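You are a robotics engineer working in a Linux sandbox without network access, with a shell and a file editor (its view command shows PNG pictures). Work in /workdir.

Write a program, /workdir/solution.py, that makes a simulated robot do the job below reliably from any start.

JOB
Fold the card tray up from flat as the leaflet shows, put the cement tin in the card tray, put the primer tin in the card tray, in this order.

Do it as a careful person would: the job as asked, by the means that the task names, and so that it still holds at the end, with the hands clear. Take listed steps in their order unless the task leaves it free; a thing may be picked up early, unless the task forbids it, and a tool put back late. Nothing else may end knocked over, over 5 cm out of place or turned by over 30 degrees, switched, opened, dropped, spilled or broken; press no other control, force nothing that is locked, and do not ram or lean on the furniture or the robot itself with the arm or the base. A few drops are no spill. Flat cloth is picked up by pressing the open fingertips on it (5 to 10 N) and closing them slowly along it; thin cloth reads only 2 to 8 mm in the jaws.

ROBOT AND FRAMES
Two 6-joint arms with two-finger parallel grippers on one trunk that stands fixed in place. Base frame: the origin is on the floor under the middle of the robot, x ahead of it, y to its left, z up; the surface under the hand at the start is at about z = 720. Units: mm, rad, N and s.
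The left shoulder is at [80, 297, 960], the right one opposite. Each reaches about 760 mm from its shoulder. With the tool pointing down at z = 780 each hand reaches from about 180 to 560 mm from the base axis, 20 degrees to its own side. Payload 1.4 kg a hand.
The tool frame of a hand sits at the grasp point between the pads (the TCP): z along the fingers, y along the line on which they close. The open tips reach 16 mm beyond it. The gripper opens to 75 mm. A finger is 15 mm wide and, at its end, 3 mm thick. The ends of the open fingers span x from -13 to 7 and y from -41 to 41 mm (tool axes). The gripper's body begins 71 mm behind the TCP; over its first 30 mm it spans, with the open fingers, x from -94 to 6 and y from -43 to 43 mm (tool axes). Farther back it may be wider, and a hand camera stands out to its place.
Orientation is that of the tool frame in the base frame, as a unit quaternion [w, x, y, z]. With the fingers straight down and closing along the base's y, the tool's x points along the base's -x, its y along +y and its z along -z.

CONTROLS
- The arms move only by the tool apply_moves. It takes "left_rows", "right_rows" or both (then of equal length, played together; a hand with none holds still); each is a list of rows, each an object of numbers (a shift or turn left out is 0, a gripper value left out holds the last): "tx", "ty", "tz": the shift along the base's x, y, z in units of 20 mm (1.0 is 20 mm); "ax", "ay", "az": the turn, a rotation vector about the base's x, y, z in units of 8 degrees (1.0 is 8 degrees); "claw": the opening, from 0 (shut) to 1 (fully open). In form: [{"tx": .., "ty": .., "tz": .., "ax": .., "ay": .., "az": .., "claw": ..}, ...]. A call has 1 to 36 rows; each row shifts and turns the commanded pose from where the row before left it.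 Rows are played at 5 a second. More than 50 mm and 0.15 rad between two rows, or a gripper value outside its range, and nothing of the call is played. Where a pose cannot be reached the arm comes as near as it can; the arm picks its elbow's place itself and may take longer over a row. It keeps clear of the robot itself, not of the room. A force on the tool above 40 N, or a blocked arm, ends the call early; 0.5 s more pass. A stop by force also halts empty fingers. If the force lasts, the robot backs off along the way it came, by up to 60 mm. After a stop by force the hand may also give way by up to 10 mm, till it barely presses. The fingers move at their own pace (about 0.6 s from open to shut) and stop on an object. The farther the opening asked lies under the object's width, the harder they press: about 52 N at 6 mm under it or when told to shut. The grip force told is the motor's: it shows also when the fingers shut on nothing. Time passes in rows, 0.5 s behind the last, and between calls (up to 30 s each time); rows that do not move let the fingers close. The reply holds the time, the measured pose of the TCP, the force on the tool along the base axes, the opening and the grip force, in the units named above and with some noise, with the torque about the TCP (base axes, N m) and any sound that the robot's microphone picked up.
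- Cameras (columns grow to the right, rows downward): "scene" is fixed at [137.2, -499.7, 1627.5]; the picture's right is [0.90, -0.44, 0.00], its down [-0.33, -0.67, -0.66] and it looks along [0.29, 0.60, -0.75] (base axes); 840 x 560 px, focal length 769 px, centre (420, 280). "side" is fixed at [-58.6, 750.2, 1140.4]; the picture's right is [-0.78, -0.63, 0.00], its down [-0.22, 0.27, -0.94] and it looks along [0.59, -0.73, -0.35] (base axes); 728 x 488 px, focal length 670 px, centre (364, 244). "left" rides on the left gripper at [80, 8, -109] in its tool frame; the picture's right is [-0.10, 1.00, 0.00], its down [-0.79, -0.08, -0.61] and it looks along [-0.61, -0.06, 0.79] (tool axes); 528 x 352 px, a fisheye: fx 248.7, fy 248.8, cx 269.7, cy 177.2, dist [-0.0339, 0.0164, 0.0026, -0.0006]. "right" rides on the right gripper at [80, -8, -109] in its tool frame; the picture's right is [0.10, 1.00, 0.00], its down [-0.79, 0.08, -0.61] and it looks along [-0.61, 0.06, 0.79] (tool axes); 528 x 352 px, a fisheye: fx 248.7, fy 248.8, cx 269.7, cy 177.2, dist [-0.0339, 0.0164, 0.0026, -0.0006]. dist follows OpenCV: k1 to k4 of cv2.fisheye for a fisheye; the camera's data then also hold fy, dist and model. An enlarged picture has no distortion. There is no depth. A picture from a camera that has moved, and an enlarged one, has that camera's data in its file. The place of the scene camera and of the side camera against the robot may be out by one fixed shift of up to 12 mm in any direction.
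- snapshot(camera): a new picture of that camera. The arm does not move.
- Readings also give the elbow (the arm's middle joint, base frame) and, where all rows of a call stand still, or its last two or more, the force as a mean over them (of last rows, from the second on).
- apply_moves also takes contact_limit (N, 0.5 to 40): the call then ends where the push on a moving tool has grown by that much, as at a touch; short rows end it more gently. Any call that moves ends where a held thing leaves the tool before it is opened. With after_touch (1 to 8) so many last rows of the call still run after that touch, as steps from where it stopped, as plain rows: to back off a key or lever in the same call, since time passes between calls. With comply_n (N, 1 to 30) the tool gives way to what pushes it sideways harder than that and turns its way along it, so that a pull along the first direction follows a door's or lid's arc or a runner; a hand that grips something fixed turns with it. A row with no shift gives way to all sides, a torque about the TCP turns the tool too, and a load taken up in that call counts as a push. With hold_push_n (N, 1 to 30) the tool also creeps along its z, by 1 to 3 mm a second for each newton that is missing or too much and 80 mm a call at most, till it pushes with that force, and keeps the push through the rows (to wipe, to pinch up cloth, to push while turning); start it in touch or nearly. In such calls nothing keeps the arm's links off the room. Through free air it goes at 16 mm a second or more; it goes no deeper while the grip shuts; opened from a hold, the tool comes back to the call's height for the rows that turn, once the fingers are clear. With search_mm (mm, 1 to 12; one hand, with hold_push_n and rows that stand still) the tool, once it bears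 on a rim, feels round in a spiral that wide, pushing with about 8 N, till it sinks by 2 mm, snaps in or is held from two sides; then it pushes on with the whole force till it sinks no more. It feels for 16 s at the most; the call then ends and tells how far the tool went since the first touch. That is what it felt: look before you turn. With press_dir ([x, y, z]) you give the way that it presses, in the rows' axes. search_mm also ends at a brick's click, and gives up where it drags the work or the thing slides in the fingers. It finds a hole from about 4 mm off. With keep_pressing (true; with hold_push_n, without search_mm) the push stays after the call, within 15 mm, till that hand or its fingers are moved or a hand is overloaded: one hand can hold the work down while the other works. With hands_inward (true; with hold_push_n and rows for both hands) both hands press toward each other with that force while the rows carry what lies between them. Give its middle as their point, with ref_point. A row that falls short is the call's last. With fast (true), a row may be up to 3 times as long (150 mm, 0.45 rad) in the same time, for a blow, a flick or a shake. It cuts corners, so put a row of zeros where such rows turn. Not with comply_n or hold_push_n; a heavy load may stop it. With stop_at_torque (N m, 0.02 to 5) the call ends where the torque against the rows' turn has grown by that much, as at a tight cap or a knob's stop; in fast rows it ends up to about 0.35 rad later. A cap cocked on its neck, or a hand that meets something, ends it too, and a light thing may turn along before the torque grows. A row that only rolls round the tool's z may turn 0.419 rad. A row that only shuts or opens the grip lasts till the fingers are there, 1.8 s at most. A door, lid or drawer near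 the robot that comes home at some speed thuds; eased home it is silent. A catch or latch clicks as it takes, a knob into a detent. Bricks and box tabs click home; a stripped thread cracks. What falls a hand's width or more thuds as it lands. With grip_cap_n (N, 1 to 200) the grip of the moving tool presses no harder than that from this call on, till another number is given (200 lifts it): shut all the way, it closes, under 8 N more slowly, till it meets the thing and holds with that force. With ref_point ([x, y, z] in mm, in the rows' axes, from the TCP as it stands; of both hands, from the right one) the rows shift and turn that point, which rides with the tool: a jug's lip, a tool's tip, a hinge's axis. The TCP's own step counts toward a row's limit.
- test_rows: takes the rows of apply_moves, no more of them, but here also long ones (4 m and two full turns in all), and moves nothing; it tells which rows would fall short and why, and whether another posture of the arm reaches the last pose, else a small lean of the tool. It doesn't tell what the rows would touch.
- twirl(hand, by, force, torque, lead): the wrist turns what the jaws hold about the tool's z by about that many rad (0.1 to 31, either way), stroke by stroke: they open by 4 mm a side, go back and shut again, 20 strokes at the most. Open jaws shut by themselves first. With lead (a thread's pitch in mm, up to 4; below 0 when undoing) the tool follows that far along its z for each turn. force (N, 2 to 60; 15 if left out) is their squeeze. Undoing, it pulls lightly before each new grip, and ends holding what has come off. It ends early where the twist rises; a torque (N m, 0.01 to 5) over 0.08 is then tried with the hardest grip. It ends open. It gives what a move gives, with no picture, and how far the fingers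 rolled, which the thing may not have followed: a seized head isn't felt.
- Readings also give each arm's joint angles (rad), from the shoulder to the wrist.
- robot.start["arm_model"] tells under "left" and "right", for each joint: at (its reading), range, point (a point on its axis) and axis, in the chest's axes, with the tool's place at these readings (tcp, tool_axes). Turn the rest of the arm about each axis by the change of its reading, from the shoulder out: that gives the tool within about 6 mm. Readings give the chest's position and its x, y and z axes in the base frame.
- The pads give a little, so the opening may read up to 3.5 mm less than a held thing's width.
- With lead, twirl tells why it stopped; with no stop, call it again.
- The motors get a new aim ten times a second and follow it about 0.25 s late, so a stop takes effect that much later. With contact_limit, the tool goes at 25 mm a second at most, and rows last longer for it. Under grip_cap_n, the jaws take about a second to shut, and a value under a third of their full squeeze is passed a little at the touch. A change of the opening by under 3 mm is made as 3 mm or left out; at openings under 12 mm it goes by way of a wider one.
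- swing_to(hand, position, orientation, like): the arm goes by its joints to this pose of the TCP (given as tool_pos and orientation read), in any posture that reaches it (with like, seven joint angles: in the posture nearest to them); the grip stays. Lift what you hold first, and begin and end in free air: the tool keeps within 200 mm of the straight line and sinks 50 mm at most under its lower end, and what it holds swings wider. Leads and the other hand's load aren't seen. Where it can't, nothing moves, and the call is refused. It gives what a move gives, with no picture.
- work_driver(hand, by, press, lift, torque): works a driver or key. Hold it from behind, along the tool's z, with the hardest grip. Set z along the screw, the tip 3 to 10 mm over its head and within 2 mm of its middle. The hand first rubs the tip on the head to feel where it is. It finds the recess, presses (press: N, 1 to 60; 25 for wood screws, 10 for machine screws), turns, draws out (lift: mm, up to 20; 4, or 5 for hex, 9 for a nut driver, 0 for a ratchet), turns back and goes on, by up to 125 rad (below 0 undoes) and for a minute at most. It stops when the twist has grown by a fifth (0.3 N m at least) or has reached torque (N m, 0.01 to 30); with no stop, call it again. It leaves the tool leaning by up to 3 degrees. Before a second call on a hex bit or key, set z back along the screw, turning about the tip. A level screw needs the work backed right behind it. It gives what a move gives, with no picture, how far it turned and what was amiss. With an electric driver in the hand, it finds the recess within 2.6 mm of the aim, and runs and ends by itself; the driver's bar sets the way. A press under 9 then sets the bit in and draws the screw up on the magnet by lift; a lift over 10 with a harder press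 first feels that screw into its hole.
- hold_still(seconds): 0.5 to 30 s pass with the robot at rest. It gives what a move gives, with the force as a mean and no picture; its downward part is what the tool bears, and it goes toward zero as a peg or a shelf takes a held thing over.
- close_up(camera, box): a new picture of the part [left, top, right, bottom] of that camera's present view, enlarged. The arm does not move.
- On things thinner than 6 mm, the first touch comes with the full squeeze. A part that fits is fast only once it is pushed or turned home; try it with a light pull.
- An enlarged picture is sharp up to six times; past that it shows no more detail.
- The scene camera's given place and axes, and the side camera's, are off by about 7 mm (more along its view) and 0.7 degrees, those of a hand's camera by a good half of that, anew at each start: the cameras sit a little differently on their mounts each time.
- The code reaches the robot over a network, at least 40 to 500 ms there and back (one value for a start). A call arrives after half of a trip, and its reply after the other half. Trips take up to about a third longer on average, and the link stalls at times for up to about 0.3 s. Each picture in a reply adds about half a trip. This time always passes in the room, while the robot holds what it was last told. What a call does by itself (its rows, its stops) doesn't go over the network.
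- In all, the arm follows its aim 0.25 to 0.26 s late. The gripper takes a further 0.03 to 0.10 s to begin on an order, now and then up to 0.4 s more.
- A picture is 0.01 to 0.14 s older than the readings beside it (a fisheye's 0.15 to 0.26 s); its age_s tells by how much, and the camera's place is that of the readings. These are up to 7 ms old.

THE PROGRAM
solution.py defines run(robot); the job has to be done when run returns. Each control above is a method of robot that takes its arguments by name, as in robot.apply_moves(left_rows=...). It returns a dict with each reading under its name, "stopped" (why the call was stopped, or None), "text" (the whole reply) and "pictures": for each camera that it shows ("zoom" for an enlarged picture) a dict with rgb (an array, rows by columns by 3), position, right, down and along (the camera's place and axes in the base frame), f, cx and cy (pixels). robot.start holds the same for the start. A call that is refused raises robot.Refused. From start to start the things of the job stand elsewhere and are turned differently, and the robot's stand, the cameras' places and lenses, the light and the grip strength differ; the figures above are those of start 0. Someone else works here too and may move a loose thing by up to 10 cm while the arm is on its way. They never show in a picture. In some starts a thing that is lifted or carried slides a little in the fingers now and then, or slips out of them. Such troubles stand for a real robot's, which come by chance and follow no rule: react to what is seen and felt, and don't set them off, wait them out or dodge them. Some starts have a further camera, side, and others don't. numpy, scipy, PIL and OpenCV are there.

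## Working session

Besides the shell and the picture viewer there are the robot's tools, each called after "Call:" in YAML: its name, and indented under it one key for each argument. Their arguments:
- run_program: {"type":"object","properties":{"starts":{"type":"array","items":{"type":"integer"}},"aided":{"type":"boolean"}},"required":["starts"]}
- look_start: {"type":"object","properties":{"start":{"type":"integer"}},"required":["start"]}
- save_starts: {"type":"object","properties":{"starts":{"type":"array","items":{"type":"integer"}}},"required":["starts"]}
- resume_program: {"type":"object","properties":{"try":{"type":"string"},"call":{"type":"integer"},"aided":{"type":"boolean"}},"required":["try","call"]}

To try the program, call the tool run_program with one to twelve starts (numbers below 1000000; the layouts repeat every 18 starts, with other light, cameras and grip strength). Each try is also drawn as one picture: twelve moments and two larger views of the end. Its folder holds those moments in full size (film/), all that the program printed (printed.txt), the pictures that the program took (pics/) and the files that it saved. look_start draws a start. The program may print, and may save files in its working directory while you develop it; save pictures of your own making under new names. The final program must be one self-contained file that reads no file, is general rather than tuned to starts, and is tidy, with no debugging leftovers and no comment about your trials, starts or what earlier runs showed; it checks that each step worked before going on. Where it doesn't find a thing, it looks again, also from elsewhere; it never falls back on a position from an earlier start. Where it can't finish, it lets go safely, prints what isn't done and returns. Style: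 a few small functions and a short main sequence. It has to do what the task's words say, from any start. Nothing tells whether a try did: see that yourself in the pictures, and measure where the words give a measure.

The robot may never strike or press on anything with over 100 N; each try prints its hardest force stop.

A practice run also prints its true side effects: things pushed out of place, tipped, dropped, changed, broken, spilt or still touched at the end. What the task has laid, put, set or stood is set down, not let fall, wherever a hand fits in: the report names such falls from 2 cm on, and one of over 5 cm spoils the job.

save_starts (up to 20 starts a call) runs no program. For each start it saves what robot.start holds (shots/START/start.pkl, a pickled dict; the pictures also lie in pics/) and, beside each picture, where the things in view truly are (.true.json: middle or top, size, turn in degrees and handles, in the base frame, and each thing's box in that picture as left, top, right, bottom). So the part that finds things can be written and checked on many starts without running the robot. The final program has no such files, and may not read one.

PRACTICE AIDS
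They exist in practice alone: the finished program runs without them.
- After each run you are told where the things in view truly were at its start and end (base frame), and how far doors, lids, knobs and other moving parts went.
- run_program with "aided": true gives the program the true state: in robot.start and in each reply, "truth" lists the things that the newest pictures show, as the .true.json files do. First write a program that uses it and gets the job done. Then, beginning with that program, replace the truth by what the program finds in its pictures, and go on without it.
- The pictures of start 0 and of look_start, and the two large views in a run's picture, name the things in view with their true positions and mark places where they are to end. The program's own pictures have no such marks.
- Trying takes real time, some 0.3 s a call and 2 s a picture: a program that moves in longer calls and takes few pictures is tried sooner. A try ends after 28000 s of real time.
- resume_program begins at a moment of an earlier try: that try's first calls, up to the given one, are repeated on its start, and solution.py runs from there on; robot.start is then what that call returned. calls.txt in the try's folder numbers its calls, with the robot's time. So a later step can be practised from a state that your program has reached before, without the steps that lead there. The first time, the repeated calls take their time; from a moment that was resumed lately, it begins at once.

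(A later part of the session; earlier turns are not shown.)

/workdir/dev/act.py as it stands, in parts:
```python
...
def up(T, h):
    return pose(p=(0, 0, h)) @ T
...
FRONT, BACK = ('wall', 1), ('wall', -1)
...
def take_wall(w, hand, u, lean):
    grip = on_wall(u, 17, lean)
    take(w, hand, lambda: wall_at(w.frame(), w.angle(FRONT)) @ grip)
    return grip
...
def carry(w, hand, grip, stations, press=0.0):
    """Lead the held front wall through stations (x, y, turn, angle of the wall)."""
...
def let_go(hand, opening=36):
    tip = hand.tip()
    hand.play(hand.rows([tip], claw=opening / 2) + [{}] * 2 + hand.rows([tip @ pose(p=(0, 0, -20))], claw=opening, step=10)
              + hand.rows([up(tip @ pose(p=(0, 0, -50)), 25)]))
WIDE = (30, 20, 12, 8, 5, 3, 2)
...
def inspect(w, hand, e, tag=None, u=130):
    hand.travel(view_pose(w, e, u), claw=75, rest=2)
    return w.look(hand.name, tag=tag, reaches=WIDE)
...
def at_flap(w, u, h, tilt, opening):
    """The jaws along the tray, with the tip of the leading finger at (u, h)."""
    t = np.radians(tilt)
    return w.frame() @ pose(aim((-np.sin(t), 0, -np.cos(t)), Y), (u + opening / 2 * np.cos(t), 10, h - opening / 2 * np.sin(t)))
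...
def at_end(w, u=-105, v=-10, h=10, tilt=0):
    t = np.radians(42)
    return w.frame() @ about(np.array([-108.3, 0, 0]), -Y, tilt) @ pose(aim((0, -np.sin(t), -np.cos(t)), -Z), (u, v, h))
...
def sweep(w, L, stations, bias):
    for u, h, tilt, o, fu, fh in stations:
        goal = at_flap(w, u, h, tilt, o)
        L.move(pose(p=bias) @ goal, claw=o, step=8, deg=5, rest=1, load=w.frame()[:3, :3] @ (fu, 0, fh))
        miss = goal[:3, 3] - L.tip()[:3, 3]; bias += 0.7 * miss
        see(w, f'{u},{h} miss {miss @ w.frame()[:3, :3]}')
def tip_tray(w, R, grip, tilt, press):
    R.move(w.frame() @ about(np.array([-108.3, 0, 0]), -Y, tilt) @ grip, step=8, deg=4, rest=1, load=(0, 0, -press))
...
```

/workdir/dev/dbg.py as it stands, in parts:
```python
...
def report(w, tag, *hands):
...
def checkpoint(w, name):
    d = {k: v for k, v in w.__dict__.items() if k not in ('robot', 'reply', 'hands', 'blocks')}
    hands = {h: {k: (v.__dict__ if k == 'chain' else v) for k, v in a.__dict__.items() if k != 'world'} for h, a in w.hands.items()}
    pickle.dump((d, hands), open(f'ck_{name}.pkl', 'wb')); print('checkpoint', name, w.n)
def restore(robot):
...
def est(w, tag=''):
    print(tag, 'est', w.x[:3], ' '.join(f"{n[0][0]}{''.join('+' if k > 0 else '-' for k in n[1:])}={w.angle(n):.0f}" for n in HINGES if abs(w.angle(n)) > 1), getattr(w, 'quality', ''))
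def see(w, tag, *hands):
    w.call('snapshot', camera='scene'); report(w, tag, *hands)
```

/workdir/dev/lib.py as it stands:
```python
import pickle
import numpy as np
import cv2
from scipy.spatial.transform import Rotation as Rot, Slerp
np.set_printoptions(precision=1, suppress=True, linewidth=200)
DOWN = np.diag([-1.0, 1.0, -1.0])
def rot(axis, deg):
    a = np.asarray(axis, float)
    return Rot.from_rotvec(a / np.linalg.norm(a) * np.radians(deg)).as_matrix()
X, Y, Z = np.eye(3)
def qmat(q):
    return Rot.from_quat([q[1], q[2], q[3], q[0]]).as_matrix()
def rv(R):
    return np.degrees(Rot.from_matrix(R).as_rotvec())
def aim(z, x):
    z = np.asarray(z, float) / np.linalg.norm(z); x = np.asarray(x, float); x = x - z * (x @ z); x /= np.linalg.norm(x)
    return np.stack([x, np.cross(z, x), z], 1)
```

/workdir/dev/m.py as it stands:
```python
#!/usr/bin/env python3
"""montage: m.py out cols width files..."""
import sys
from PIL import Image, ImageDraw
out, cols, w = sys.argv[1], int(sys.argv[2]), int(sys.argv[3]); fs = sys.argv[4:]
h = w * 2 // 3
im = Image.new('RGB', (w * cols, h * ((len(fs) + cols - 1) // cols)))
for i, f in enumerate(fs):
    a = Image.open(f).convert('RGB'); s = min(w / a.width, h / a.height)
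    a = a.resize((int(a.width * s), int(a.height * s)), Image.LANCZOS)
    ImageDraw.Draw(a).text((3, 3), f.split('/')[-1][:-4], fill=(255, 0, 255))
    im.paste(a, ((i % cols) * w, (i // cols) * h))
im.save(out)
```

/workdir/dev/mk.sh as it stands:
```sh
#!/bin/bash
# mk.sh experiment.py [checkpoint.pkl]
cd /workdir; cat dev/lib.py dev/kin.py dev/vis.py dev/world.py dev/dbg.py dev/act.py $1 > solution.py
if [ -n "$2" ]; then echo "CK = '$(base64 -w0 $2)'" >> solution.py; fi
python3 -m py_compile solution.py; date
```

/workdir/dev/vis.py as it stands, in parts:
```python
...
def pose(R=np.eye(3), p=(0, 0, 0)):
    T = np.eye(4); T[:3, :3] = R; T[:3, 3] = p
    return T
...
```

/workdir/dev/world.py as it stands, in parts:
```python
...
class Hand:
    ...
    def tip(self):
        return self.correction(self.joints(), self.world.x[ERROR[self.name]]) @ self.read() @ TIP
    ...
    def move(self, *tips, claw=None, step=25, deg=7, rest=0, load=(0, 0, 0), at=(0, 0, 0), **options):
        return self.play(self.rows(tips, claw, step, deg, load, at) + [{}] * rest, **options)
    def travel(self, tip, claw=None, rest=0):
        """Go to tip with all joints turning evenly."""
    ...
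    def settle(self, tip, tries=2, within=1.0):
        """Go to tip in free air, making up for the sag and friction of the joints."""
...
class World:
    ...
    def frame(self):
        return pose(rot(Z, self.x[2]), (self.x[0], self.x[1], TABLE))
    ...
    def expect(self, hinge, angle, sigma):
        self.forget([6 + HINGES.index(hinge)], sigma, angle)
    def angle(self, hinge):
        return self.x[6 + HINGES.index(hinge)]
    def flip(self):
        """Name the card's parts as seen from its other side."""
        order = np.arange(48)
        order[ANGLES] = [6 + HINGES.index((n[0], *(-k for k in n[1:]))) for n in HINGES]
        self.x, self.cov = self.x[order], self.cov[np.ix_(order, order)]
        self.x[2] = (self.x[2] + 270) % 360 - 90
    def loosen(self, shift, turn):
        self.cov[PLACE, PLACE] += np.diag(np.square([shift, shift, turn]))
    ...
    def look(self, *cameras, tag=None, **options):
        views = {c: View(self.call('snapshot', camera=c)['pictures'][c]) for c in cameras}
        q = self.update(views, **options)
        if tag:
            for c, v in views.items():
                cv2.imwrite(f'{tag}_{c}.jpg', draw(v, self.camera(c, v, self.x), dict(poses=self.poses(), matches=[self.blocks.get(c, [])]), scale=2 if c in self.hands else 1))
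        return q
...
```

Call:
run_program:
  starts: [0,6,9]
  aided: true

```text
start 0: the program ran to its end; ended at 265 s after 121 calls; force stops 0; side effects: none; picture: runs/043_start0/film.png
truly, at the start (base frame, mm): card tray middle [538.0, 239.0, 721.0], turned -98.0 degrees; cement tin middle [449.0, -167.0, 764.0], turned 1.0 degrees; card tray inside top [542.0, 238.0, 723.0], turned -98.0 degrees; primer tin middle [446.0, -67.0, 764.0], turned 1.0 degrees; card tray front wall middle [463.0, 249.0, 721.0], turned to -0.0 degrees (shut 90.0, open 0.0); card tray right front ear middle [447.0, 123.0, 721.0], turned to 0.0 degrees (shut 90.0, open 0.0); blue t-shirt middle [564.0, -406.0, 765.0], its own corners (two of the hem, then the upper outer ends) [[663.0, -450.0, 722.0], [630.0, -431.0, 721.0], [660.0, -366.0, 750.0], [661.0, -381.0, 724.0]], the middle of its top edge [505.0, -384.0, 798.0], 12% lying open; card tray left front ear middle [483.0, 375.0, 721.0], turned to 0.0 degrees (shut 90.0, open 0.0); card tray right outer wall middle [519.0, 107.0, 721.0], turned to 0.0 degrees (shut 90.0, open 0.0); card tray right wall top middle [515.0, 80.0, 721.0], turned to -0.0 degrees (shut 90.0, open 0.0); card tray left outer wall middle [557.0, 370.0, 721.0], turned to 0.0 degrees (shut 90.0, open 0.0); card tray right inner wall middle [511.0, 54.0, 721.0], turned to -0.0 degrees (shut 90.0, open 0.0); card tray back wall middle [613.0, 228.0, 721.0], turned to -0.0 degrees (shut 90.0, open 0.0); card tray left wall top middle [561.0, 397.0, 721.0], turned to -0.0 degrees (shut 90.0, open 0.0); card tray right back ear middle [593.0, 102.0, 721.0], turned to 0.0 degrees (shut 90.0, open 0.0); card tray left inner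 wall middle [565.0, 423.0, 721.0], turned to -0.0 degrees (shut 90.0, open 0.0)
truly, at the end (base frame, mm): card tray middle [424.0, 228.0, 721.0], turned 97.0 degrees; cement tin middle [449.0, -167.0, 764.0], turned 1.0 degrees; card tray inside top [420.0, 227.0, 723.0], turned 97.0 degrees; primer tin middle [446.0, -67.0, 764.0], turned 1.0 degrees; card tray right back ear middle [371.0, 330.0, 751.0], turned to 81.4 degrees (shut 90.0, open 0.0); card tray right front ear middle [446.0, 339.0, 749.0], turned to 81.9 degrees (shut 90.0, open 0.0); card tray right outer wall middle [408.0, 359.0, 722.0], turned to 0.9 degrees (shut 90.0, open 0.0); card tray right wall top middle [405.0, 386.0, 722.0], turned to 0.0 degrees (shut 90.0, open 0.0); card tray right inner wall middle [401.0, 413.0, 723.0], turned to 0.0 degrees (shut 90.0, open 0.0); card tray front wall middle [480.0, 235.0, 745.0], turned to 76.2 degrees (shut 90.0, open 0.0); card tray back wall middle [363.0, 220.0, 744.0], turned to 66.7 degrees (shut 90.0, open 0.0); blue t-shirt middle [564.0, -406.0, 765.0], its own corners (two of the hem, then the upper outer ends) [[663.0, -450.0, 722.0], [630.0, -431.0, 721.0], [660.0, -366.0, 750.0], [661.0, -381.0, 724.0]], the middle of its top edge [505.0, -384.0, 798.0], 12% lying open; card tray left front ear middle [472.0, 125.0, 749.0], turned to 81.7 degrees (shut 90.0, open 0.0); card tray left back ear middle [396.0, 115.0, 751.0], turned to 81.2 degrees (shut 90.0, open 0.0); card tray left outer wall middle [439.0, 96.0, 722.0], turned to 0.1 degrees (shut 90.0, open 0.0); card tray left wall top middle [443.0, 69.0, 722.0], turned to 0.0 degrees (shut 90.0, open 0.0)
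truly, parts that move: card tray front wall turns from 90 (shut) to 0 (open) degrees: -0 at the start, -0.3 to 139 on the way, 76.2 at the end; card tray right front ear turns from 90 (shut) to 0 (open) degrees: 0 at the start, -4.2 to 154.9 on the way, 81.9 at the end; card tray left front ear turns from 90 (shut) to 0 (open) degrees: 0 at the start, -7.1 to 155.1 on the way, 81.7 at the end; card tray right outer wall turns from 90 (shut) to 0 (open) degrees: 0 at the start, -1.1 to 1.7 on the way, 0.9 at the end; card tray right wall top turns from 90 (shut) to 0 (open) degrees: -0 at the start, -0 to 0.1 on the way, 0 at the end; card tray left outer wall turns from 90 (shut) to 0 (open) degrees: 0 at the start, 0 to 3.9 on the way, 0.1 at the end; card tray right inner wall turns from 90 (shut) to 0 (open) degrees: -0 at the start, -0 to -0 on the way, 0 at the end; card tray back wall turns from 90 (shut) to 0 (open) degrees: -0 at the start, -0 to 127 on the way, 66.7 at the end
[75.  32.6 14.2] z[ -9.  50. -27.] F[-2. -0. 16.] o5.2
released [392 476 721] 89.0 t0 fw=76 | l [-62.1   1.9 103.6] z[  0.   0. -57.] F[ 1. -0.  0.] o75.1
 est [383.9 480.4  89.5] w-=76 {'left': (84, 216)}
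checkpoint A 43
held [71.9 14.9  1. ] 2.2 52.0
pinched [408 474 724] 88.0 t2 bw=33 fw=76 | l [71.9 62.8 13.1] z[-10. -46. -33.] F[-2.  2.  2.] o2.2
f128 [432 313 723] 91.0 t1 bw=127 fw=75 | l [71.4 42.9  8.3] z[ -9.  34. -45.] F[1. 1. 9.] o2.2
released [420 376 721] 81.0 t0 bw=66 fw=75 | l [-127.9   -4.3   97.5] z[  0.   0. -57.] F[ 2. -0. -1.] o75.1
 est [411.4 379.3  80.9] w+=69 w-=75 {'left': (59, 157)}
checkpoint B 63
ear grip [423 377 725] 80.0 t2 bw=66 fw=86 | l [-139.2  -52.2   17.5] z[ 20.   4. -54.] F[0. 0. 1.] o2.2
ear max [428 379 722] 78.0 t0 bw=66 fw=89 lfe=155 | l [-64.7 -38.   17.5] z[-17.  -6. -54.] F[-1. -1. 10.] o2.2
ear [429 379 721] 78.0 t0 bw=66 fw=76 lfe=81 | l [-132.7    0.3   95.3] z[ -0.  -0. -57.] F[-1.  0. -0.] o74.9
 est [417.2 382.4  78.9] w+=70 w-=74 e--=100 {'left': (47, 158)}
ear grip [429 379 722] 78.0 t0 bw=69 fw=76 lfe=81 | l [-134.9   57.6   16.5] z[ -0. -20. -54.] F[ 1.  0. -1.] o2.2
ear max [421 380 722] 82.0 t0 bw=88 fw=76 lbe=153 lfe=81 | l [-75.9  40.9  15.2] z[  1.  -1. -57.] F[2. 1. 9.] o2.0
ear [421 383 721] 82.0 t0 bw=66 fw=76 lbe=81 lfe=81 | l [-134.1    0.2  100. ] z[ -1.  -1. -57.] F[-2.  0.  0.] o75.1
 est [412.  385.9  82.6] w+=69 w-=74 e-+=67 e--=100 {'left': (58, 152)}
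shifted [426 235 721] 98.0 t0 bw=66 fw=75 lbe=81 lfe=81 | l [131.6   1.7 101.9] z[  1.  -0. -57.] F[-1. -1. -0.] o75.1
ear grip [429 234 724] 99.0 t1 bw=66 fw=86 lbe=81 lfe=81 | l [139.5 -52.7  17.8] z[-20.   4. -54.] F[0. 1. 1.] o2.0
ear max [433 233 722] 101.0 t0 bw=66 fw=89 lbe=81 lfe=81 rfe=154 | l [ 69.  -37.8  17.1] z[ 17.  -6. -54.] F[-3. -0.  9.] o2.0
ear [434 233 721] 101.0 t0 bw=66 fw=76 lbe=81 lfe=81 rfe=81 | l [132.5  -1.1  98.8] z[  0.  -0. -57.] F[ 1.  1. -1.] o74.7
 est [421.4 235.5 100.6] w+=69 w-=75 e+-=84 e-+=66 e--=99 {'left': (86, 159)}
ear grip [435 233 722] 100.0 t0 bw=68 fw=76 lbe=81 lfe=81 rfe=81 | l [137.   56.4  16.9] z[  0. -21. -53.] F[-0. -0.  0.] o2.0
ear max [427 231 722] 97.0 t0 bw=88 fw=76 lbe=81 lfe=81 rbe=153 rfe=81 | l [75.2 41.9 14.5] z[ -1.  -1. -57.] F[ 2. -1. 10.] o2.0
ear [424 228 721] 97.0 t0 bw=66 fw=76 lbe=81 lfe=81 rbe=81 rfe=81 | l [135.3  -1.1  99.3] z[  0.  -1. -57.] F[-2. -1. -0.] o74.5
 est [414.2 230.6  97. ] w+=68 w-=75 e++=83 e+-=84 e-+=66 e--=99 {'left': (94, 161)}
checkpoint ears 121

start 6: the program ran to its end; ended at 293 s after 148 calls; force stops 0; side effects: none; picture: runs/043_start6/film.png
truly, at the start (base frame, mm): card tray middle [444.0, 86.0, 721.0], turned -84.0 degrees; cement tin middle [438.0, -319.0, 764.0], turned 29.0 degrees; card tray inside top [448.0, 87.0, 723.0], turned -84.0 degrees; primer tin middle [389.0, -232.0, 764.0], turned 29.0 degrees; blue t-shirt middle [463.0, -556.0, 765.0], its own corners (two of the hem, then the upper outer ends) [[563.0, -600.0, 722.0], [530.0, -581.0, 721.0], [560.0, -516.0, 750.0], [560.0, -531.0, 724.0]], the middle of its top edge [405.0, -534.0, 798.0], 12% lying open; card tray left inner wall middle [424.0, 272.0, 721.0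], turned to -0.0 degrees (shut 90.0, open 0.0); card tray left wall top middle [427.0, 245.0, 721.0], turned to -0.0 degrees (shut 90.0, open 0.0); card tray left front ear middle [357.0, 205.0, 721.0], turned to 0.0 degrees (shut 90.0, open 0.0); tin board middle [413.0, -275.0, 724.0], turned 29.0 degrees; card tray left outer wall middle [430.0, 218.0, 721.0], turned to 0.0 degrees (shut 90.0, open 0.0); card tray left back ear middle [504.0, 221.0, 721.0], turned to 0.0 degrees (shut 90.0, open 0.0)
truly, at the end (base frame, mm): card tray middle [414.0, 214.0, 721.0], turned 105.0 degrees; cement tin middle [438.0, -319.0, 764.0], turned 29.0 degrees; card tray inside top [410.0, 213.0, 723.0], turned 105.0 degrees; primer tin middle [389.0, -232.0, 764.0], turned 29.0 degrees; card tray right front ear middle [422.0, 330.0, 749.0], turned to 76.4 degrees (shut 90.0, open 0.0); card tray right back ear middle [347.0, 309.0, 751.0], turned to 79.3 degrees (shut 90.0, open 0.0); card tray right outer wall middle [381.0, 342.0, 722.0], turned to 0.9 degrees (shut 90.0, open 0.0); card tray right wall top middle [374.0, 369.0, 722.0], turned to 0.1 degrees (shut 90.0, open 0.0); card tray right inner wall middle [367.0, 395.0, 723.0], turned to 0.0 degrees (shut 90.0, open 0.0); card tray front wall middle [470.0, 229.0, 745.0], turned to 75.7 degrees (shut 90.0, open 0.0); card tray back wall middle [354.0, 199.0, 743.0], turned to 64.8 degrees (shut 90.0, open 0.0); card tray left front ear middle [476.0, 118.0, 749.0], turned to 80.7 degrees (shut 90.0, open 0.0); card tray left back ear middle [401.0, 98.0, 751.0], turned to 79.0 degrees (shut 90.0, open 0.0); card tray left outer wall middle [447.0, 86.0, 722.0], turned to 0.0 degrees (shut 90.0, open 0.0); blue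 t-shirt middle [463.0, -556.0, 765.0], its own corners (two of the hem, then the upper outer ends) [[563.0, -600.0, 722.0], [530.0, -581.0, 721.0], [560.0, -516.0, 750.0], [560.0, -531.0, 724.0]], the middle of its top edge [405.0, -534.0, 798.0], 12% lying open; card tray left wall top middle [454.0, 59.0, 722.0], turned to 0.3 degrees (shut 90.0, open 0.0)
truly, parts that move: card tray left inner wall turns from 90 (shut) to 0 (open) degrees: -0 at the start, -0.2 to -0 on the way, -0.1 at the end; card tray left wall top turns from 90 (shut) to 0 (open) degrees: -0 at the start, -0 to 0.3 on the way, 0.3 at the end; card tray left front ear turns from 90 (shut) to 0 (open) degrees: 0 at the start, -7.3 to 154.6 on the way, 80.7 at the end; card tray left outer wall turns from 90 (shut) to 0 (open) degrees: 0 at the start, -0.1 to 3.2 on the way, 0 at the end; card tray left back ear turns from 90 (shut) to 0 (open) degrees: 0 at the start, -0.4 to 151.5 on the way, 79 at the end; card tray front wall turns from 90 (shut) to 0 (open) degrees: -0 at the start, -0 to 139.5 on the way, 75.7 at the end; card tray back wall turns from 90 (shut) to 0 (open) degrees: -0 at the start, -0 to 124.9 on the way, 64.8 at the end; card tray right front ear turns from 90 (shut) to 0 (open) degrees: 0 at the start, -4.4 to 146.9 on the way, 76.4 at the end
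 z[ -9.  50. -27.] F[-4. -2. 20.] o6.1
released [297 473 722] 89.0 t0 fw=75 | l [-57.9   2.3 105. ] z[  0.   1. -57.] F[ 1. -1.  0.] o74.9
 est [291.  480.4  89.5] w-=78 {'left': (104, 226)}
checkpoint A 72
held [75.  21.   2.4] 2.2 56.7
pinched [316 473 727] 88.0 t5 bw=29 fw=75 | l [75.1 66.4 19.4] z[ -8. -46. -33.] F[-0. -0.  1.] o2.2
f128 [333 306 721] 89.0 t0 bw=124 fw=75 | l [75.5 37.6 12.2] z[ -9.  33. -46.] F[-4. -2.  7.] o2.2
released [396 374 721] 81.0 t0 bw=64 fw=75 | l [-125.6   -1.3  102.2] z[ -0.   1. -57.] F[ 1. -0. -0.] o74.9
 est [391.6 383.3  80.5] w+=66 w-=78 {'left': (82, 162)}
checkpoint B 90
ear grip [399 375 724] 80.0 t1 bw=64 fw=86 | l [-140.2  -52.1   18.5] z[ 20.   4. -54.] F[ 1.  0. -0.] o2.2
ear max [404 376 722] 78.0 t0 bw=64 fw=88 lfe=154 | l [-67.7 -37.6  18.4] z[-17.  -6. -54.] F[-3. -1. 11.] o2.2
ear [404 376 721] 78.0 t0 bw=64 fw=75 lfe=80 | l [-134.7    1.    96.6] z[ -0.  -0. -57.] F[-1.  1.  0.] o74.9
 est [397.4 387.7  78.1] w+=67 w-=76 e--=101 {'left': (84, 159)}
ear grip [406 376 722] 78.0 t0 bw=65 fw=75 lfe=80 | l [-136.1   56.3   16.8] z[ -0. -23. -53.] F[-0. -0. -0.] o2.2
ear max [393 381 721] 83.0 t0 bw=89 fw=75 lbe=151 lfe=80 | l [-75.   42.8  15. ] z[  1.  -1. -57.] F[ 0. -1.  7.] o2.2
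ear [391 387 721] 82.0 t0 bw=64 fw=75 lbe=79 lfe=80 | l [-138.7   -5.3  101.6] z[ -1.  -1. -57.] F[-0.  0. -0.] o74.9
 est [387.8 398.   82.1] w+=65 w-=75 e-+=81 e--=101 {'left': (92, 157)}
shifted [402 230 721] 98.0 t0 bw=64 fw=75 lbe=79 lfe=80 | l [133.3  -0.6 101. ] z[  0.  -0. -57.] F[-0. -0.  0.] o74.9
ear grip [405 228 723] 101.0 t1 bw=64 fw=86 lbe=79 lfe=80 | l [140.4 -49.9  16.5] z[-20.   4. -54.] F[ 0.  0. -0.] o2.2
ear max [424 225 722] 110.0 t0 bw=64 fw=89 lbe=79 lfe=80 rfe=146 | l [ 70.6 -36.   16.3] z[ 18.  -6. -54.] F[-1.  0.  9.] o2.2
ear [423 225 721] 110.0 t0 bw=64 fw=75 lbe=79 lfe=80 rfe=76 | l [139.9  -6.5  98.8] z[  0.  -1. -57.] F[-2. -2.  0.] o74.9
 est [412.6 233.1 109.6] w+=66 w-=76 e+-=79 e-+=81 e--=101 {'left': (97, 158)}
ear grip [425 225 722] 109.0 t0 bw=65 fw=75 lbe=79 lfe=80 rfe=76 | l [135.6  55.7  17.6] z[ -0. -24. -52.] F[ 0. -1.  0.] o2.2
ear max [415 218 721] 103.0 t0 bw=88 fw=75 lbe=79 lfe=80 rbe=151 rfe=76 | l [76.2 39.1 17. ] z[ -1.  -1. -57.] F[1. 1. 8.] o2.2
ear [414 214 721] 105.0 t0 bw=64 fw=75 lbe=79 lfe=80 rbe=79 rfe=76 | l [137.9  -2.7 100.6] z[  0.  -1. -57.] F[ 0.  0. -0.] o74.9
 est [410.1 224.3 105.8] w+=66 w-=76 e++=81 e+-=79 e-+=81 e--=101 {'left': (101, 160)}
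checkpoint ears 148

start 9: the program ran to its end; ended at 281 s after 147 calls; force stops 0; side effects: none; picture: runs/043_start9/film.png
truly, at the start (base frame, mm): card tray middle [387.0, 292.0, 721.0], turned 64.0 degrees; cement tin middle [475.0, -94.0, 764.0], turned 95.0 degrees; card tray inside top [384.0, 294.0, 723.0], turned 64.0 degrees; primer tin middle [375.0, -104.0, 764.0], turned 95.0 degrees; card tray back wall middle [319.0, 324.0, 721.0], turned to -0.0 degrees (shut 90.0, open 0.0); card tray front wall middle [456.0, 259.0, 721.0], turned to -0.0 degrees (shut 90.0, open 0.0); card tray right back ear middle [375.0, 438.0, 721.0], turned to 0.0 degrees (shut 90.0, open 0.0); card tray left back ear middle [266.0, 209.0, 721.0], turned to 0.0 degrees (shut 90.0, open 0.0); card tray right outer wall middle [444.0, 411.0, 721.0], turned to 0.0 degrees (shut 90.0, open 0.0); card tray left outer wall middle [330.0, 172.0, 721.0], turned to 0.0 degrees (shut 90.0, open 0.0); blue t-shirt middle [464.0, -406.0, 765.0], its own corners (two of the hem, then the upper outer ends) [[563.0, -450.0, 722.0], [530.0, -431.0, 721.0], [560.0, -366.0, 750.0], [561.0, -381.0, 724.0]], the middle of its top edge [405.0, -384.0, 798.0], 12% lying open; card tray right wall top middle [456.0, 436.0, 721.0], turned to -0.0 degrees (shut 90.0, open 0.0); card tray left wall top middle [318.0, 148.0, 721.0], turned to -0.0 degrees (shut 90.0, open 0.0); card tray right front ear middle [509.0, 375.0, 721.0], turned to 0.0 degrees (shut 90.0, open 0.0); card tray left front ear middle [400.0, 145.0, 721.0], turned to 0.0 degrees (shut 90.0, open 0.0); card tray right inner wall middle [468.0, 460.0, 721.0], turned to -0.0 degrees (shut 90.0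, open 0.0)
truly, at the end (base frame, mm): card tray middle [418.0, 218.0, 721.0], turned -72.0 degrees; cement tin middle [475.0, -94.0, 764.0], turned 95.0 degrees; card tray inside top [422.0, 220.0, 723.0], turned -72.0 degrees; primer tin middle [375.0, -104.0, 764.0], turned 95.0 degrees; card tray left back ear middle [419.0, 335.0, 749.0], turned to 75.0 degrees (shut 90.0, open 0.0); card tray left front ear middle [345.0, 309.0, 751.0], turned to 80.8 degrees (shut 90.0, open 0.0); card tray left outer wall middle [377.0, 345.0, 722.0], turned to 0.9 degrees (shut 90.0, open 0.0); card tray left wall top middle [368.0, 371.0, 722.0], turned to 0.1 degrees (shut 90.0, open 0.0); card tray left inner wall middle [360.0, 396.0, 723.0], turned to 0.1 degrees (shut 90.0, open 0.0); card tray back wall middle [473.0, 236.0, 745.0], turned to 75.1 degrees (shut 90.0, open 0.0); card tray front wall middle [359.0, 199.0, 743.0], turned to 65.1 degrees (shut 90.0, open 0.0); blue t-shirt middle [464.0, -406.0, 765.0], its own corners (two of the hem, then the upper outer ends) [[563.0, -450.0, 722.0], [530.0, -431.0, 721.0], [560.0, -366.0, 750.0], [561.0, -381.0, 724.0]], the middle of its top edge [405.0, -384.0, 798.0], 12% lying open; card tray right back ear middle [486.0, 126.0, 749.0], turned to 80.4 degrees (shut 90.0, open 0.0); card tray right front ear middle [412.0, 102.0, 751.0], turned to 80.4 degrees (shut 90.0, open 0.0); leaflet middle [650.0, 240.0, 853.0], turned -90.0 degrees; card tray right outer wall middle [459.0, 92.0, 722.0], turned to 0.1 degrees (shut 90.0, open 0.0)
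truly, parts that move: card tray back wall turns from 90 (shut) to 0 (open) degrees: -0 at the start, -0.1 to 139.2 on the way, 75.1 at the end; card tray front wall turns from 90 (shut) to 0 (open) degrees: -0 at the start, -0 to 125.6 on the way, 65.1 at the end; card tray right back ear turns from 90 (shut) to 0 (open) degrees: 0 at the start, -8.2 to 153.3 on the way, 80.4 at the end; card tray left back ear turns from 90 (shut) to 0 (open) degrees: 0 at the start, -4.1 to 144.4 on the way, 75 at the end; card tray right outer wall turns from 90 (shut) to 0 (open) degrees: 0 at the start, -0.2 to 3.3 on the way, 0.1 at the end; card tray left outer wall turns from 90 (shut) to 0 (open) degrees: 0 at the start, -2.2 to 1.4 on the way, 0.9 at the end; card tray right wall top turns from 90 (shut) to 0 (open) degrees: -0 at the start, -0 to 0.1 on the way, 0 at the end; card tray left wall top turns from 90 (shut) to 0 (open) degrees: -0 at the start, -0 to 0.2 on the way, 0.1 at the end
.  50. -27.] F[-2. -1. 18.] o6.0
released [294 477 722] -91.0 t0 bw=75 | l [-60.2   0.1 106.2] z[ -0.   0. -57.] F[ 1. -1. -1.] o75.0
 est [294.4 481.1  88.9] w-=78 {'left': (81, 235)}
checkpoint A 71
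held [70.7 18.6  2.9] 2.2 53.2
pinched [311 475 725] -93.0 t3 bw=74 fw=30 | l [70.7 64.6 17.2] z[ -9. -46. -33.] F[-1. -0.  0.] o2.2
f128 [327 309 722] -90.0 t0 bw=74 fw=125 | l [70.9 39.2 11.5] z[ -8.  34. -46.] F[-4. -2.  6.] o2.0
released [386 373 721] -100.0 t0 bw=74 fw=65 | l [-122.2   -5.9  104.6] z[ -1.   0. -57.] F[ 1. -0.  0.] o75.0
 est [385.8 376.5  80.3] w+=67 w-=77 {'left': (87, 172)}
checkpoint B 89
ear grip [390 374 723] -101.0 t1 bw=86 fw=64 | l [-140.3  -51.8   17.2] z[ 20.   4. -54.] F[ 1. -1.  0.] o2.0
ear max [397 376 722] -104.0 t0 bw=89 fw=64 rbe=153 | l [-67.9 -36.9  16.7] z[-17.  -6. -54.] F[2. 0. 8.] o2.0
ear [398 376 721] -104.0 t0 bw=75 fw=64 rbe=80 | l [-133.6   -0.3   98.1] z[  0.  -1. -57.] F[-2. -0. -1.] o74.8
 est [391.8 383.3  76.2] w+=67 w-=75 e--=99 {'left': (94, 170)}
ear grip [399 376 722] -104.0 t0 bw=75 fw=65 rbe=80 | l [-136.3   55.7   16.9] z[ -0. -23. -53.] F[ 1. -0.  0.] o2.0
ear max [389 379 722] -101.0 t0 bw=75 fw=88 rbe=80 rfe=154 | l [-76.7  42.8  15. ] z[  1.  -1. -57.] F[1. 0. 6.] o2.0
ear [386 383 721] -101.0 t0 bw=75 fw=65 rbe=80 rfe=80 | l [-136.4   -6.5  100.4] z[ -1.  -1. -57.] F[-1.  0. -0.] o74.8
 est [384.1 390.2  78.7] w+=67 w-=75 e-+=81 e--=99 {'left': (95, 172)}
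shifted [399 235 721] -82.0 t0 bw=74 fw=65 rbe=80 rfe=80 | l [133.4   2.4 100.6] z[  1.  -0. -57.] F[-0. -1. -1.] o75.0
ear grip [401 233 724] -80.0 t1 bw=86 fw=64 rbe=80 rfe=80 | l [139.6 -50.3  16.5] z[-20.   4. -54.] F[-1. -0.  0.] o2.0
ear max [425 229 722] -69.0 t0 bw=89 fw=64 lbe=144 rbe=80 rfe=80 | l [ 68.1 -36.8  16.5] z[ 17.  -6. -54.] F[-2.  0.  9.] o2.0
ear [426 227 721] -69.0 t0 bw=75 fw=64 lbe=75 rbe=80 rfe=80 | l [143.1  -5.7  98.6] z[ -0.   0. -57.] F[ 2.  1. -1.] o74.8
 est [420.4 228.8 110.8] w+=67 w-=76 e+-=77 e-+=82 e--=99 {'left': (96, 166)}
ear grip [426 227 722] -69.0 t0 bw=75 fw=66 lbe=75 rbe=80 rfe=80 | l [136.2  57.7  15.9] z[  0. -22. -53.] F[ 0. -0. -0.] o2.0
ear max [419 224 721] -72.0 t0 bw=75 fw=88 lbe=75 lfe=153 rbe=80 rfe=80 | l [78.7 42.3 15.8] z[ -0.  -1. -57.] F[1. 1. 8.] o2.0
ear [418 218 721] -72.0 t0 bw=75 fw=65 lbe=75 lfe=80 rbe=80 rfe=80 | l [136.7  -1.4 100.3] z[ -0.  -0. -57.] F[-1. -0. -1.] o74.4
 est [417.1 221.9 108.3] w+=67 w-=76 e++=82 e+-=77 e-+=82 e--=99 {'left': (92, 170)}
checkpoint ears 147
```

```bash
cd /workdir
cat > dev/e28.py <<'EOF'
def run(robot):
    w = restore(robot); L, R = w.hands['left'], w.hands['right']
    for n, a in (('outer', 90), ('top', 83), ('inner', 96)): w.expect((n, 1), a, 1)
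    for s in (1, -1): w.expect(('ear', 1, s), 89, 1)
    def top(h): return w.frame() @ pose(aim(-Z, -X), (103, 0, h))
    L.travel(top(75), claw=30); L.settle(top(57), tries=1)
    for f in (8, 16):
        L.move(top(51), load=(0, 0, -f), step=6, rest=2); see(w, f'press{f}', L)
    L.move(top(55), top(100)); see(w, 'pressed', L)
    let_go(R, 30); R.move(up(R.tip(), 60), pose(DOWN, (380, -150, 930))); see(w, 'R free', L)
    for s in (1, -1): w.expect(('wall', s), 87, 4)
    w.loosen(3, 2); inspect(w, L, 1, 'I'); est(w); checkpoint(w, 'free')
    g = take_wall(w, L, 0, 0); a = w.angle(FRONT)
    carry(w, L, g, [(w.edge + 110, 300, 20, a), (410, 270, -70, a)], 1)
    let_go(L); w.loosen(6, 3); w.flip(); inspect(w, L, 1, 'J'); est(w); report(w, 'turned', L); checkpoint(w, 'turned')
    R.travel(at_end(w, h=90), claw=45, rest=2); w.look('right', tag='R0', reaches=WIDE); est(w)
    R.move(at_end(w, h=60), rest=2); w.look('right', tag='R1'); est(w)
    R.move(at_end(w, -105, -12, h=22), step=12); R.settle(at_end(w, -105, -12, 14), tries=1); R.grip(0, 35); see(w, 'clamped', R)
    grip = np.linalg.inv(w.frame()) @ R.tip()
    L.travel(at_flap(w, 250, 70, 50, 0), claw=0)
    tip_tray(w, R, grip, 11, 2)
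    L.move(at_flap(w, 222, 12, 50, 0), step=12); L.settle(at_flap(w, 183, 10, 50, 0), tries=1); L.move(at_flap(w, 178, 24, 50, 0), step=8)
    tip_tray(w, R, grip, 0, 3); tip_tray(w, R, grip, -3, 8); see(w, 'under', L, R); checkpoint(w, 'under2')
    sweep(w, L, ((168, 45, 50, 10, -1, 1), (150, 64, 50, 25, -1.5, 0.7), (122, 76, 50, 38, -2, 0), (98, 68, 50, 38, -3.5, -1), (90, 56, 40, 30, -3.5, -5), (88, 46, 25, 26, -3, -9), (72, 42, 20, 42, -4, -4), (70, 26, 8, 42, -3, -4), (74, 12, 0, 38, -2, -2)), np.zeros(3))
    for o in (28, 22, 16, 12):
        L.move(at_flap(w, 110.5 - o, 12, 0, o), claw=o, step=5, rest=2); see(w, f'o{o}', L)
    L.move(at_flap(w, 101, 12, 0, 9), claw=0, step=5, rest=5, grip_cap_n=25); see(w, 'cap25', L)
    let_go(L); see(w, 'free', L); checkpoint(w, 'end2')
EOF
dev/mk.sh dev/e28.py runs/042_start17/ck_end1.pkl
```

```text
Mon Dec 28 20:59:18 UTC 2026
```

Call:
resume_program:
  try: "042_start17"
  call: 224
  aided: true

```text
start 17: the program ran to its end; ended at 467 s after 71 calls; force stops 0; side effects: sales tray right side is still touched; sales tray right inner is still touched; picture: runs/044_start17/film.png
truly, at the start (base frame, mm): card tray middle [421.0, 262.0, 721.0], turned -91.0 degrees; cement tin middle [475.0, -132.0, 764.0], turned 69.0 degrees; card tray inside top [425.0, 262.0, 723.0], turned -91.0 degrees; primer tin middle [382.0, -96.0, 764.0], turned 69.0 degrees; blue t-shirt middle [463.0, -406.0, 765.0], its own corners (two of the hem, then the upper outer ends) [[563.0, -450.0, 722.0], [530.0, -431.0, 721.0], [560.0, -366.0, 750.0], [560.0, -381.0, 724.0]], the middle of its top edge [405.0, -384.0, 798.0], 12% lying open; card tray front wall middle [345.0, 263.0, 721.0], turned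 to -0.0 degrees (shut 90.0, open 0.0); card tray right front ear middle [345.0, 136.0, 721.0], turned to 0.0 degrees (shut 90.0, open 0.0); card tray right outer wall middle [419.0, 129.0, 721.0], turned to 0.0 degrees (shut 90.0, open 0.0); card tray right wall top middle [418.0, 102.0, 721.0], turned to -0.0 degrees (shut 90.0, open 0.0); card tray left front ear middle [349.0, 390.0, 721.0], turned to 0.0 degrees (shut 90.0, open 0.0); card tray right inner wall middle [418.0, 75.0, 721.0], turned to -0.0 degrees (shut 90.0, open 0.0); card tray back wall middle [497.0, 260.0, 721.0], turned to -0.0 degrees (shut 90.0, open 0.0); card tray right back ear middle [493.0, 133.0, 721.0], turned to 0.0 degrees (shut 90.0, open 0.0); card tray left outer wall middle [423.0, 394.0, 721.0], turned to 0.0 degrees (shut 90.0, open 0.0); card tray left wall top middle [424.0, 421.0, 721.0], turned to -0.0 degrees (shut 90.0, open 0.0); card tray left back ear middle [497.0, 387.0, 721.0], turned to 0.0 degrees (shut 90.0, open 0.0)
truly, at the end (base frame, mm): card tray middle [416.0, 251.0, 722.0], turned -69.0 degrees; cement tin middle [475.0, -132.0, 764.0], turned 69.0 degrees; card tray inside top [420.0, 253.0, 723.0], turned -69.0 degrees; primer tin middle [382.0, -96.0, 764.0], turned 69.0 degrees; card tray right inner wall middle [453.0, 157.0, 746.0], turned to 87.4 degrees (shut 90.0, open 0.0); card tray right outer wall middle [455.0, 151.0, 746.0], turned to 90.4 degrees (shut 90.0, open 0.0); card tray right wall top middle [454.0, 154.0, 770.0], turned to 93.2 degrees (shut 90.0, open 0.0); card tray right front ear middle [426.0, 143.0, 745.0], turned to 89.8 degrees (shut 90.0, open 0.0); card tray left wall top middle [378.0, 350.0, 770.0], turned to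 80.4 degrees (shut 90.0, open 0.0); card tray left inner wall middle [380.0, 346.0, 748.0], turned to 98.7 degrees (shut 90.0, open 0.0); card tray left outer wall middle [377.0, 353.0, 746.0], turned to 89.5 degrees (shut 90.0, open 0.0); card tray left front ear middle [351.0, 339.0, 744.0], turned to 89.4 degrees (shut 90.0, open 0.0); card tray left back ear middle [406.0, 360.0, 745.0], turned to 89.4 degrees (shut 90.0, open 0.0); card tray back wall middle [465.0, 270.0, 746.0], turned to 89.0 degrees (shut 90.0, open 0.0); card tray front wall middle [368.0, 233.0, 746.0], turned to 89.4 degrees (shut 90.0, open 0.0); leaflet middle [630.0, 233.0, 853.0], turned -93.0 degrees
truly, parts that move: card tray front wall turns from 90 (shut) to 0 (open) degrees: -0 at the start, -0 to 91.8 on the way, 89.4 at the end; card tray right front ear turns from 90 (shut) to 0 (open) degrees: 0 at the start, 0 to 90 on the way, 89.8 at the end; card tray right outer wall turns from 90 (shut) to 0 (open) degrees: 0 at the start, 0 to 90.5 on the way, 90.4 at the end; card tray right wall top turns from 90 (shut) to 0 (open) degrees: -0 at the start, -0 to 100.1 on the way, 93.2 at the end; card tray left front ear turns from 90 (shut) to 0 (open) degrees: 0 at the start, 0 to 91.6 on the way, 89.4 at the end; card tray right inner wall turns from 90 (shut) to 0 (open) degrees: -0 at the start, -0 to 98.8 on the way, 87.4 at the end; card tray back wall turns from 90 (shut) to 0 (open) degrees: -0 at the start, -0 to 91.9 on the way, 89 at the end; card tray right back ear turns from 90 (shut) to 0 (open) degrees: 0 at the start, 0 to 90 on the way, 89.4 at the end
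[415 251 722] -69.0 t1 bw=90 fw=90 lbe=79 lfe=80 liw=10 low=17 lwt=11 rfe=89 riw=87 row=90 rwt=93 | l [179.8   9.2  21.8] z[-43.  -0. -37.] F[ 0.  2. -1.] o0.0 | r [-103.4  -11.8   12.1] z[ -1. -37. -43.] F[-2. -3.  8.] o8.8
checkpoint under2 265
168,45 miss [-1.8  0.4  1.9] [415 251 722] -69.0 t0 bw=88 fw=89 lbe=81 lfe=82 liw=9 low=30 lwt=11 rfe=89 riw=87 row=90 rwt=93
150,64 miss [ 2.  -0.4 -1.3] [415 251 722] -69.0 t0 bw=88 fw=89 lbe=86 lfe=86 liw=5 low=57 lwt=6 rfe=89 riw=87 row=90 rwt=93
122,76 miss [ 2.2 -1.5 -1.3] [415 251 722] -69.0 t0 bw=88 fw=89 lbe=88 lfe=88 liw=5 low=79 lwt=6 rfe=89 riw=87 row=90 rwt=93
98,68 miss [-0.3 -0.1 -3.5] [415 251 722] -69.0 t0 bw=88 fw=89 lbe=90 lfe=90 liw=11 low=90 lwt=15 rfe=89 riw=87 row=90 rwt=93
90,56 miss [3.1 0.3 1.9] [415 251 722] -69.0 t0 bw=88 fw=89 lbe=90 lfe=90 liw=10 low=90 lwt=67 rfe=89 riw=87 row=90 rwt=93
88,46 miss [ 1.9 -0.1  5. ] [415 251 721] -69.0 t0 bw=88 fw=89 lbe=90 lfe=90 liw=12 low=90 lwt=99 rfe=89 riw=87 row=90 rwt=93
72,42 miss [ 3.1 -1.9  0.6] [415 251 721] -69.0 t0 bw=88 fw=89 lbe=90 lfe=90 liw=6 low=90 lwt=95 rfe=89 riw=87 row=90 rwt=93
70,26 miss [ 2.9 -1.2 -4.7] [415 251 721] -69.0 t0 bw=88 fw=89 lbe=90 lfe=90 liw=15 low=90 lwt=99 rfe=89 riw=87 row=90 rwt=93
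74,12 miss [ 1.9  1.6 -2.6] [415 251 721] -69.0 t0 bw=88 fw=89 lbe=89 lfe=89 liw=39 low=90 lwt=98 rfe=89 riw=87 row=90 rwt=93
o28 [415 250 721] -69.0 t0 bw=88 fw=89 lbe=89 lfe=89 liw=51 low=90 lwt=99 rfe=89 riw=87 row=90 rwt=93 | l [94.7  8.4 14.5] z[ -0.  -1. -57.] F[2. 1. 1.] o27.8
o22 [416 250 721] -69.0 t0 bw=88 fw=89 lbe=89 lfe=89 liw=82 low=88 lwt=78 rfe=89 riw=87 row=90 rwt=93 | l [98.3  8.5 14.4] z[ -0.  -0. -57.] F[2. 0. 0.] o22.6
o16 [416 250 721] -69.0 t0 bw=88 fw=89 lbe=89 lfe=89 liw=92 low=89 lwt=76 rfe=89 riw=87 row=90 rwt=93 | l [101.1   8.5  14.5] z[  0.  -0. -57.] F[1. 1. 1.] o16.4
  STOP stopped in row 2 (left hand): the held thing left the tool; the commanded pose is now the measured one
o12 [417 251 722] -69.0 t0 bw=88 fw=89 lbe=89 lfe=89 liw=99 low=89 lwt=79 rfe=89 riw=87 row=90 rwt=93 | l [105.1   7.7  14.7] z[  1.  -1. -57.] F[-0.  0. -0.] o12.5
  NOTE heard: click
cap25 [416 251 722] -69.0 t0 bw=88 fw=89 lbe=89 lfe=89 liw=100 low=90 lwt=80 rfe=89 riw=87 row=90 rwt=93 | l [105.5   7.6  14.6] z[  1.  -1. -57.] F[0. 0. 1.] o8.8
free [416 251 722] -69.0 t0 bw=89 fw=89 lbe=89 lfe=89 liw=98 low=89 lwt=80 rfe=89 riw=87 row=90 rwt=93 | l [105.4  10.3  87.3] z[  0.  -0. -57.] F[-1. -0. -0.] o35.9
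checkpoint end2 295
```

```bash
cd /workdir; head -20 runs/044_start17/printed.txt
python3 dev/m.py /tmp/a.jpg 2 800 runs/044_start17/I_left.jpg runs/044_start17/J_left.jpg runs/044_start17/R0_right.jpg runs/044_start17/R1_right.jpg
```

```text
press8 [413 263 722] 110.0 t0 bw=91 fw=91 lbe=91 lfe=91 rbe=89 riw=90 row=89 rwt=88 | l [106.1   5.5  48.5] z[  1.   1. -57.] F[-0. -0.  8.] o28.9
press16 [413 263 722] 110.0 t0 bw=91 fw=91 lbe=91 lfe=91 rbe=89 riw=86 row=89 rwt=92 | l [106.2   5.7  47.4] z[  1.   1. -57.] F[-2.  1. 15.] o28.9
pressed [413 264 722] 110.0 t0 bw=91 fw=91 lbe=91 lfe=91 rbe=89 riw=86 row=89 rwt=92 | l [103.2   1.7  96.4] z[ -0.   0. -57.] F[ 0. -0. -2.] o28.9
R free [413 282 722] 111.0 t0 bw=90 fw=90 lbe=79 lfe=80 rbe=89 riw=86 row=89 rwt=92 | l [103.3   1.2  96.5] z[ -0.   0. -57.] F[-0. -1. -0.] o28.9
 est [419.  269.6 110.6] w+=93 w-=90 e++=89 e+-=89 o+=90 t+=83 i+=96 e-+=80 e--=83 {'left': (31, 85)}
checkpoint free 238
 est [414.7 257.8 111.6] w+=91 w-=91 e++=83 e+-=81 e-+=89 e--=89 o-=90 t-=83 i-=96 {'left': (84, 160)}
turned [414 249 722] -68.0 t0 bw=90 fw=90 lbe=79 lfe=80 riw=87 row=89 rwt=91 | l [144.1  -1.9  96.9] z[  0.   0. -57.] F[ 1. -0. -1.] o74.9
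checkpoint turned 247
 est [418.5 256.4 111.4] w+=90 w-=92 e++=83 e+-=81 e-+=89 e--=89 o-=90 t-=83 i-=96 {'right': (66, 129)}
 est [419.  257.2 111.5] w+=90 w-=92 e++=83 e+-=81 e-+=89 e--=89 o-=90 t-=83 i-=96 {'right': (63, 125)}
clamped [414 250 722] -68.0 t0 bw=90 fw=90 lbe=78 lfe=80 rfe=89 riw=88 row=89 rwt=92 | r [-105.   -13.8   14.8] z[ -0. -38. -43.] F[-1. -2.  1.] o8.8
under [415 251 722] -69.0 t1 bw=90 fw=90 lbe=79 lfe=80 liw=10 low=17 lwt=11 rfe=89 riw=87 row=90 rwt=93 | l [179.8   9.2  21.8] z[-43.  -0. -37.] F[ 0.  2. -1.] o0.0 | r [-103.4  -11.8   12.1] z[ -1. -37. -43.] F[-2. -3.  8.] o8.8
checkpoint under2 265
168,45 miss [-1.8  0.4  1.9] [415 251 722] -69.0 t0 bw=88 fw=89 lbe=81 lfe=82 liw=9 low=30 lwt=11 rfe=89 riw=87 row=90 rwt=93
150,64 miss [ 2.  -0.4 -1.3] [415 251 722] -69.0 t0 bw=88 fw=89 lbe=86 lfe=86 liw=5 low=57 lwt=6 rfe=89 riw=87 row=90 rwt=93
122,76 miss [ 2.2 -1.5 -1.3] [415 251 722] -69.0 t0 bw=88 fw=89 lbe=88 lfe=88 liw=5 low=79 lwt=6 rfe=89 riw=87 row=90 rwt=93
98,68 miss [-0.3 -0.1 -3.5] [415 251 722] -69.0 t0 bw=88 fw=89 lbe=90 lfe=90 liw=11 low=90 lwt=15 rfe=89 riw=87 row=90 rwt=93
90,56 miss [3.1 0.3 1.9] [415 251 722] -69.0 t0 bw=88 fw=89 lbe=90 lfe=90 liw=10 low=90 lwt=67 rfe=89 riw=87 row=90 rwt=93
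88,46 miss [ 1.9 -0.1  5. ] [415 251 721] -69.0 t0 bw=88 fw=89 lbe=90 lfe=90 liw=12 low=90 lwt=99 rfe=89 riw=87 row=90 rwt=93
```

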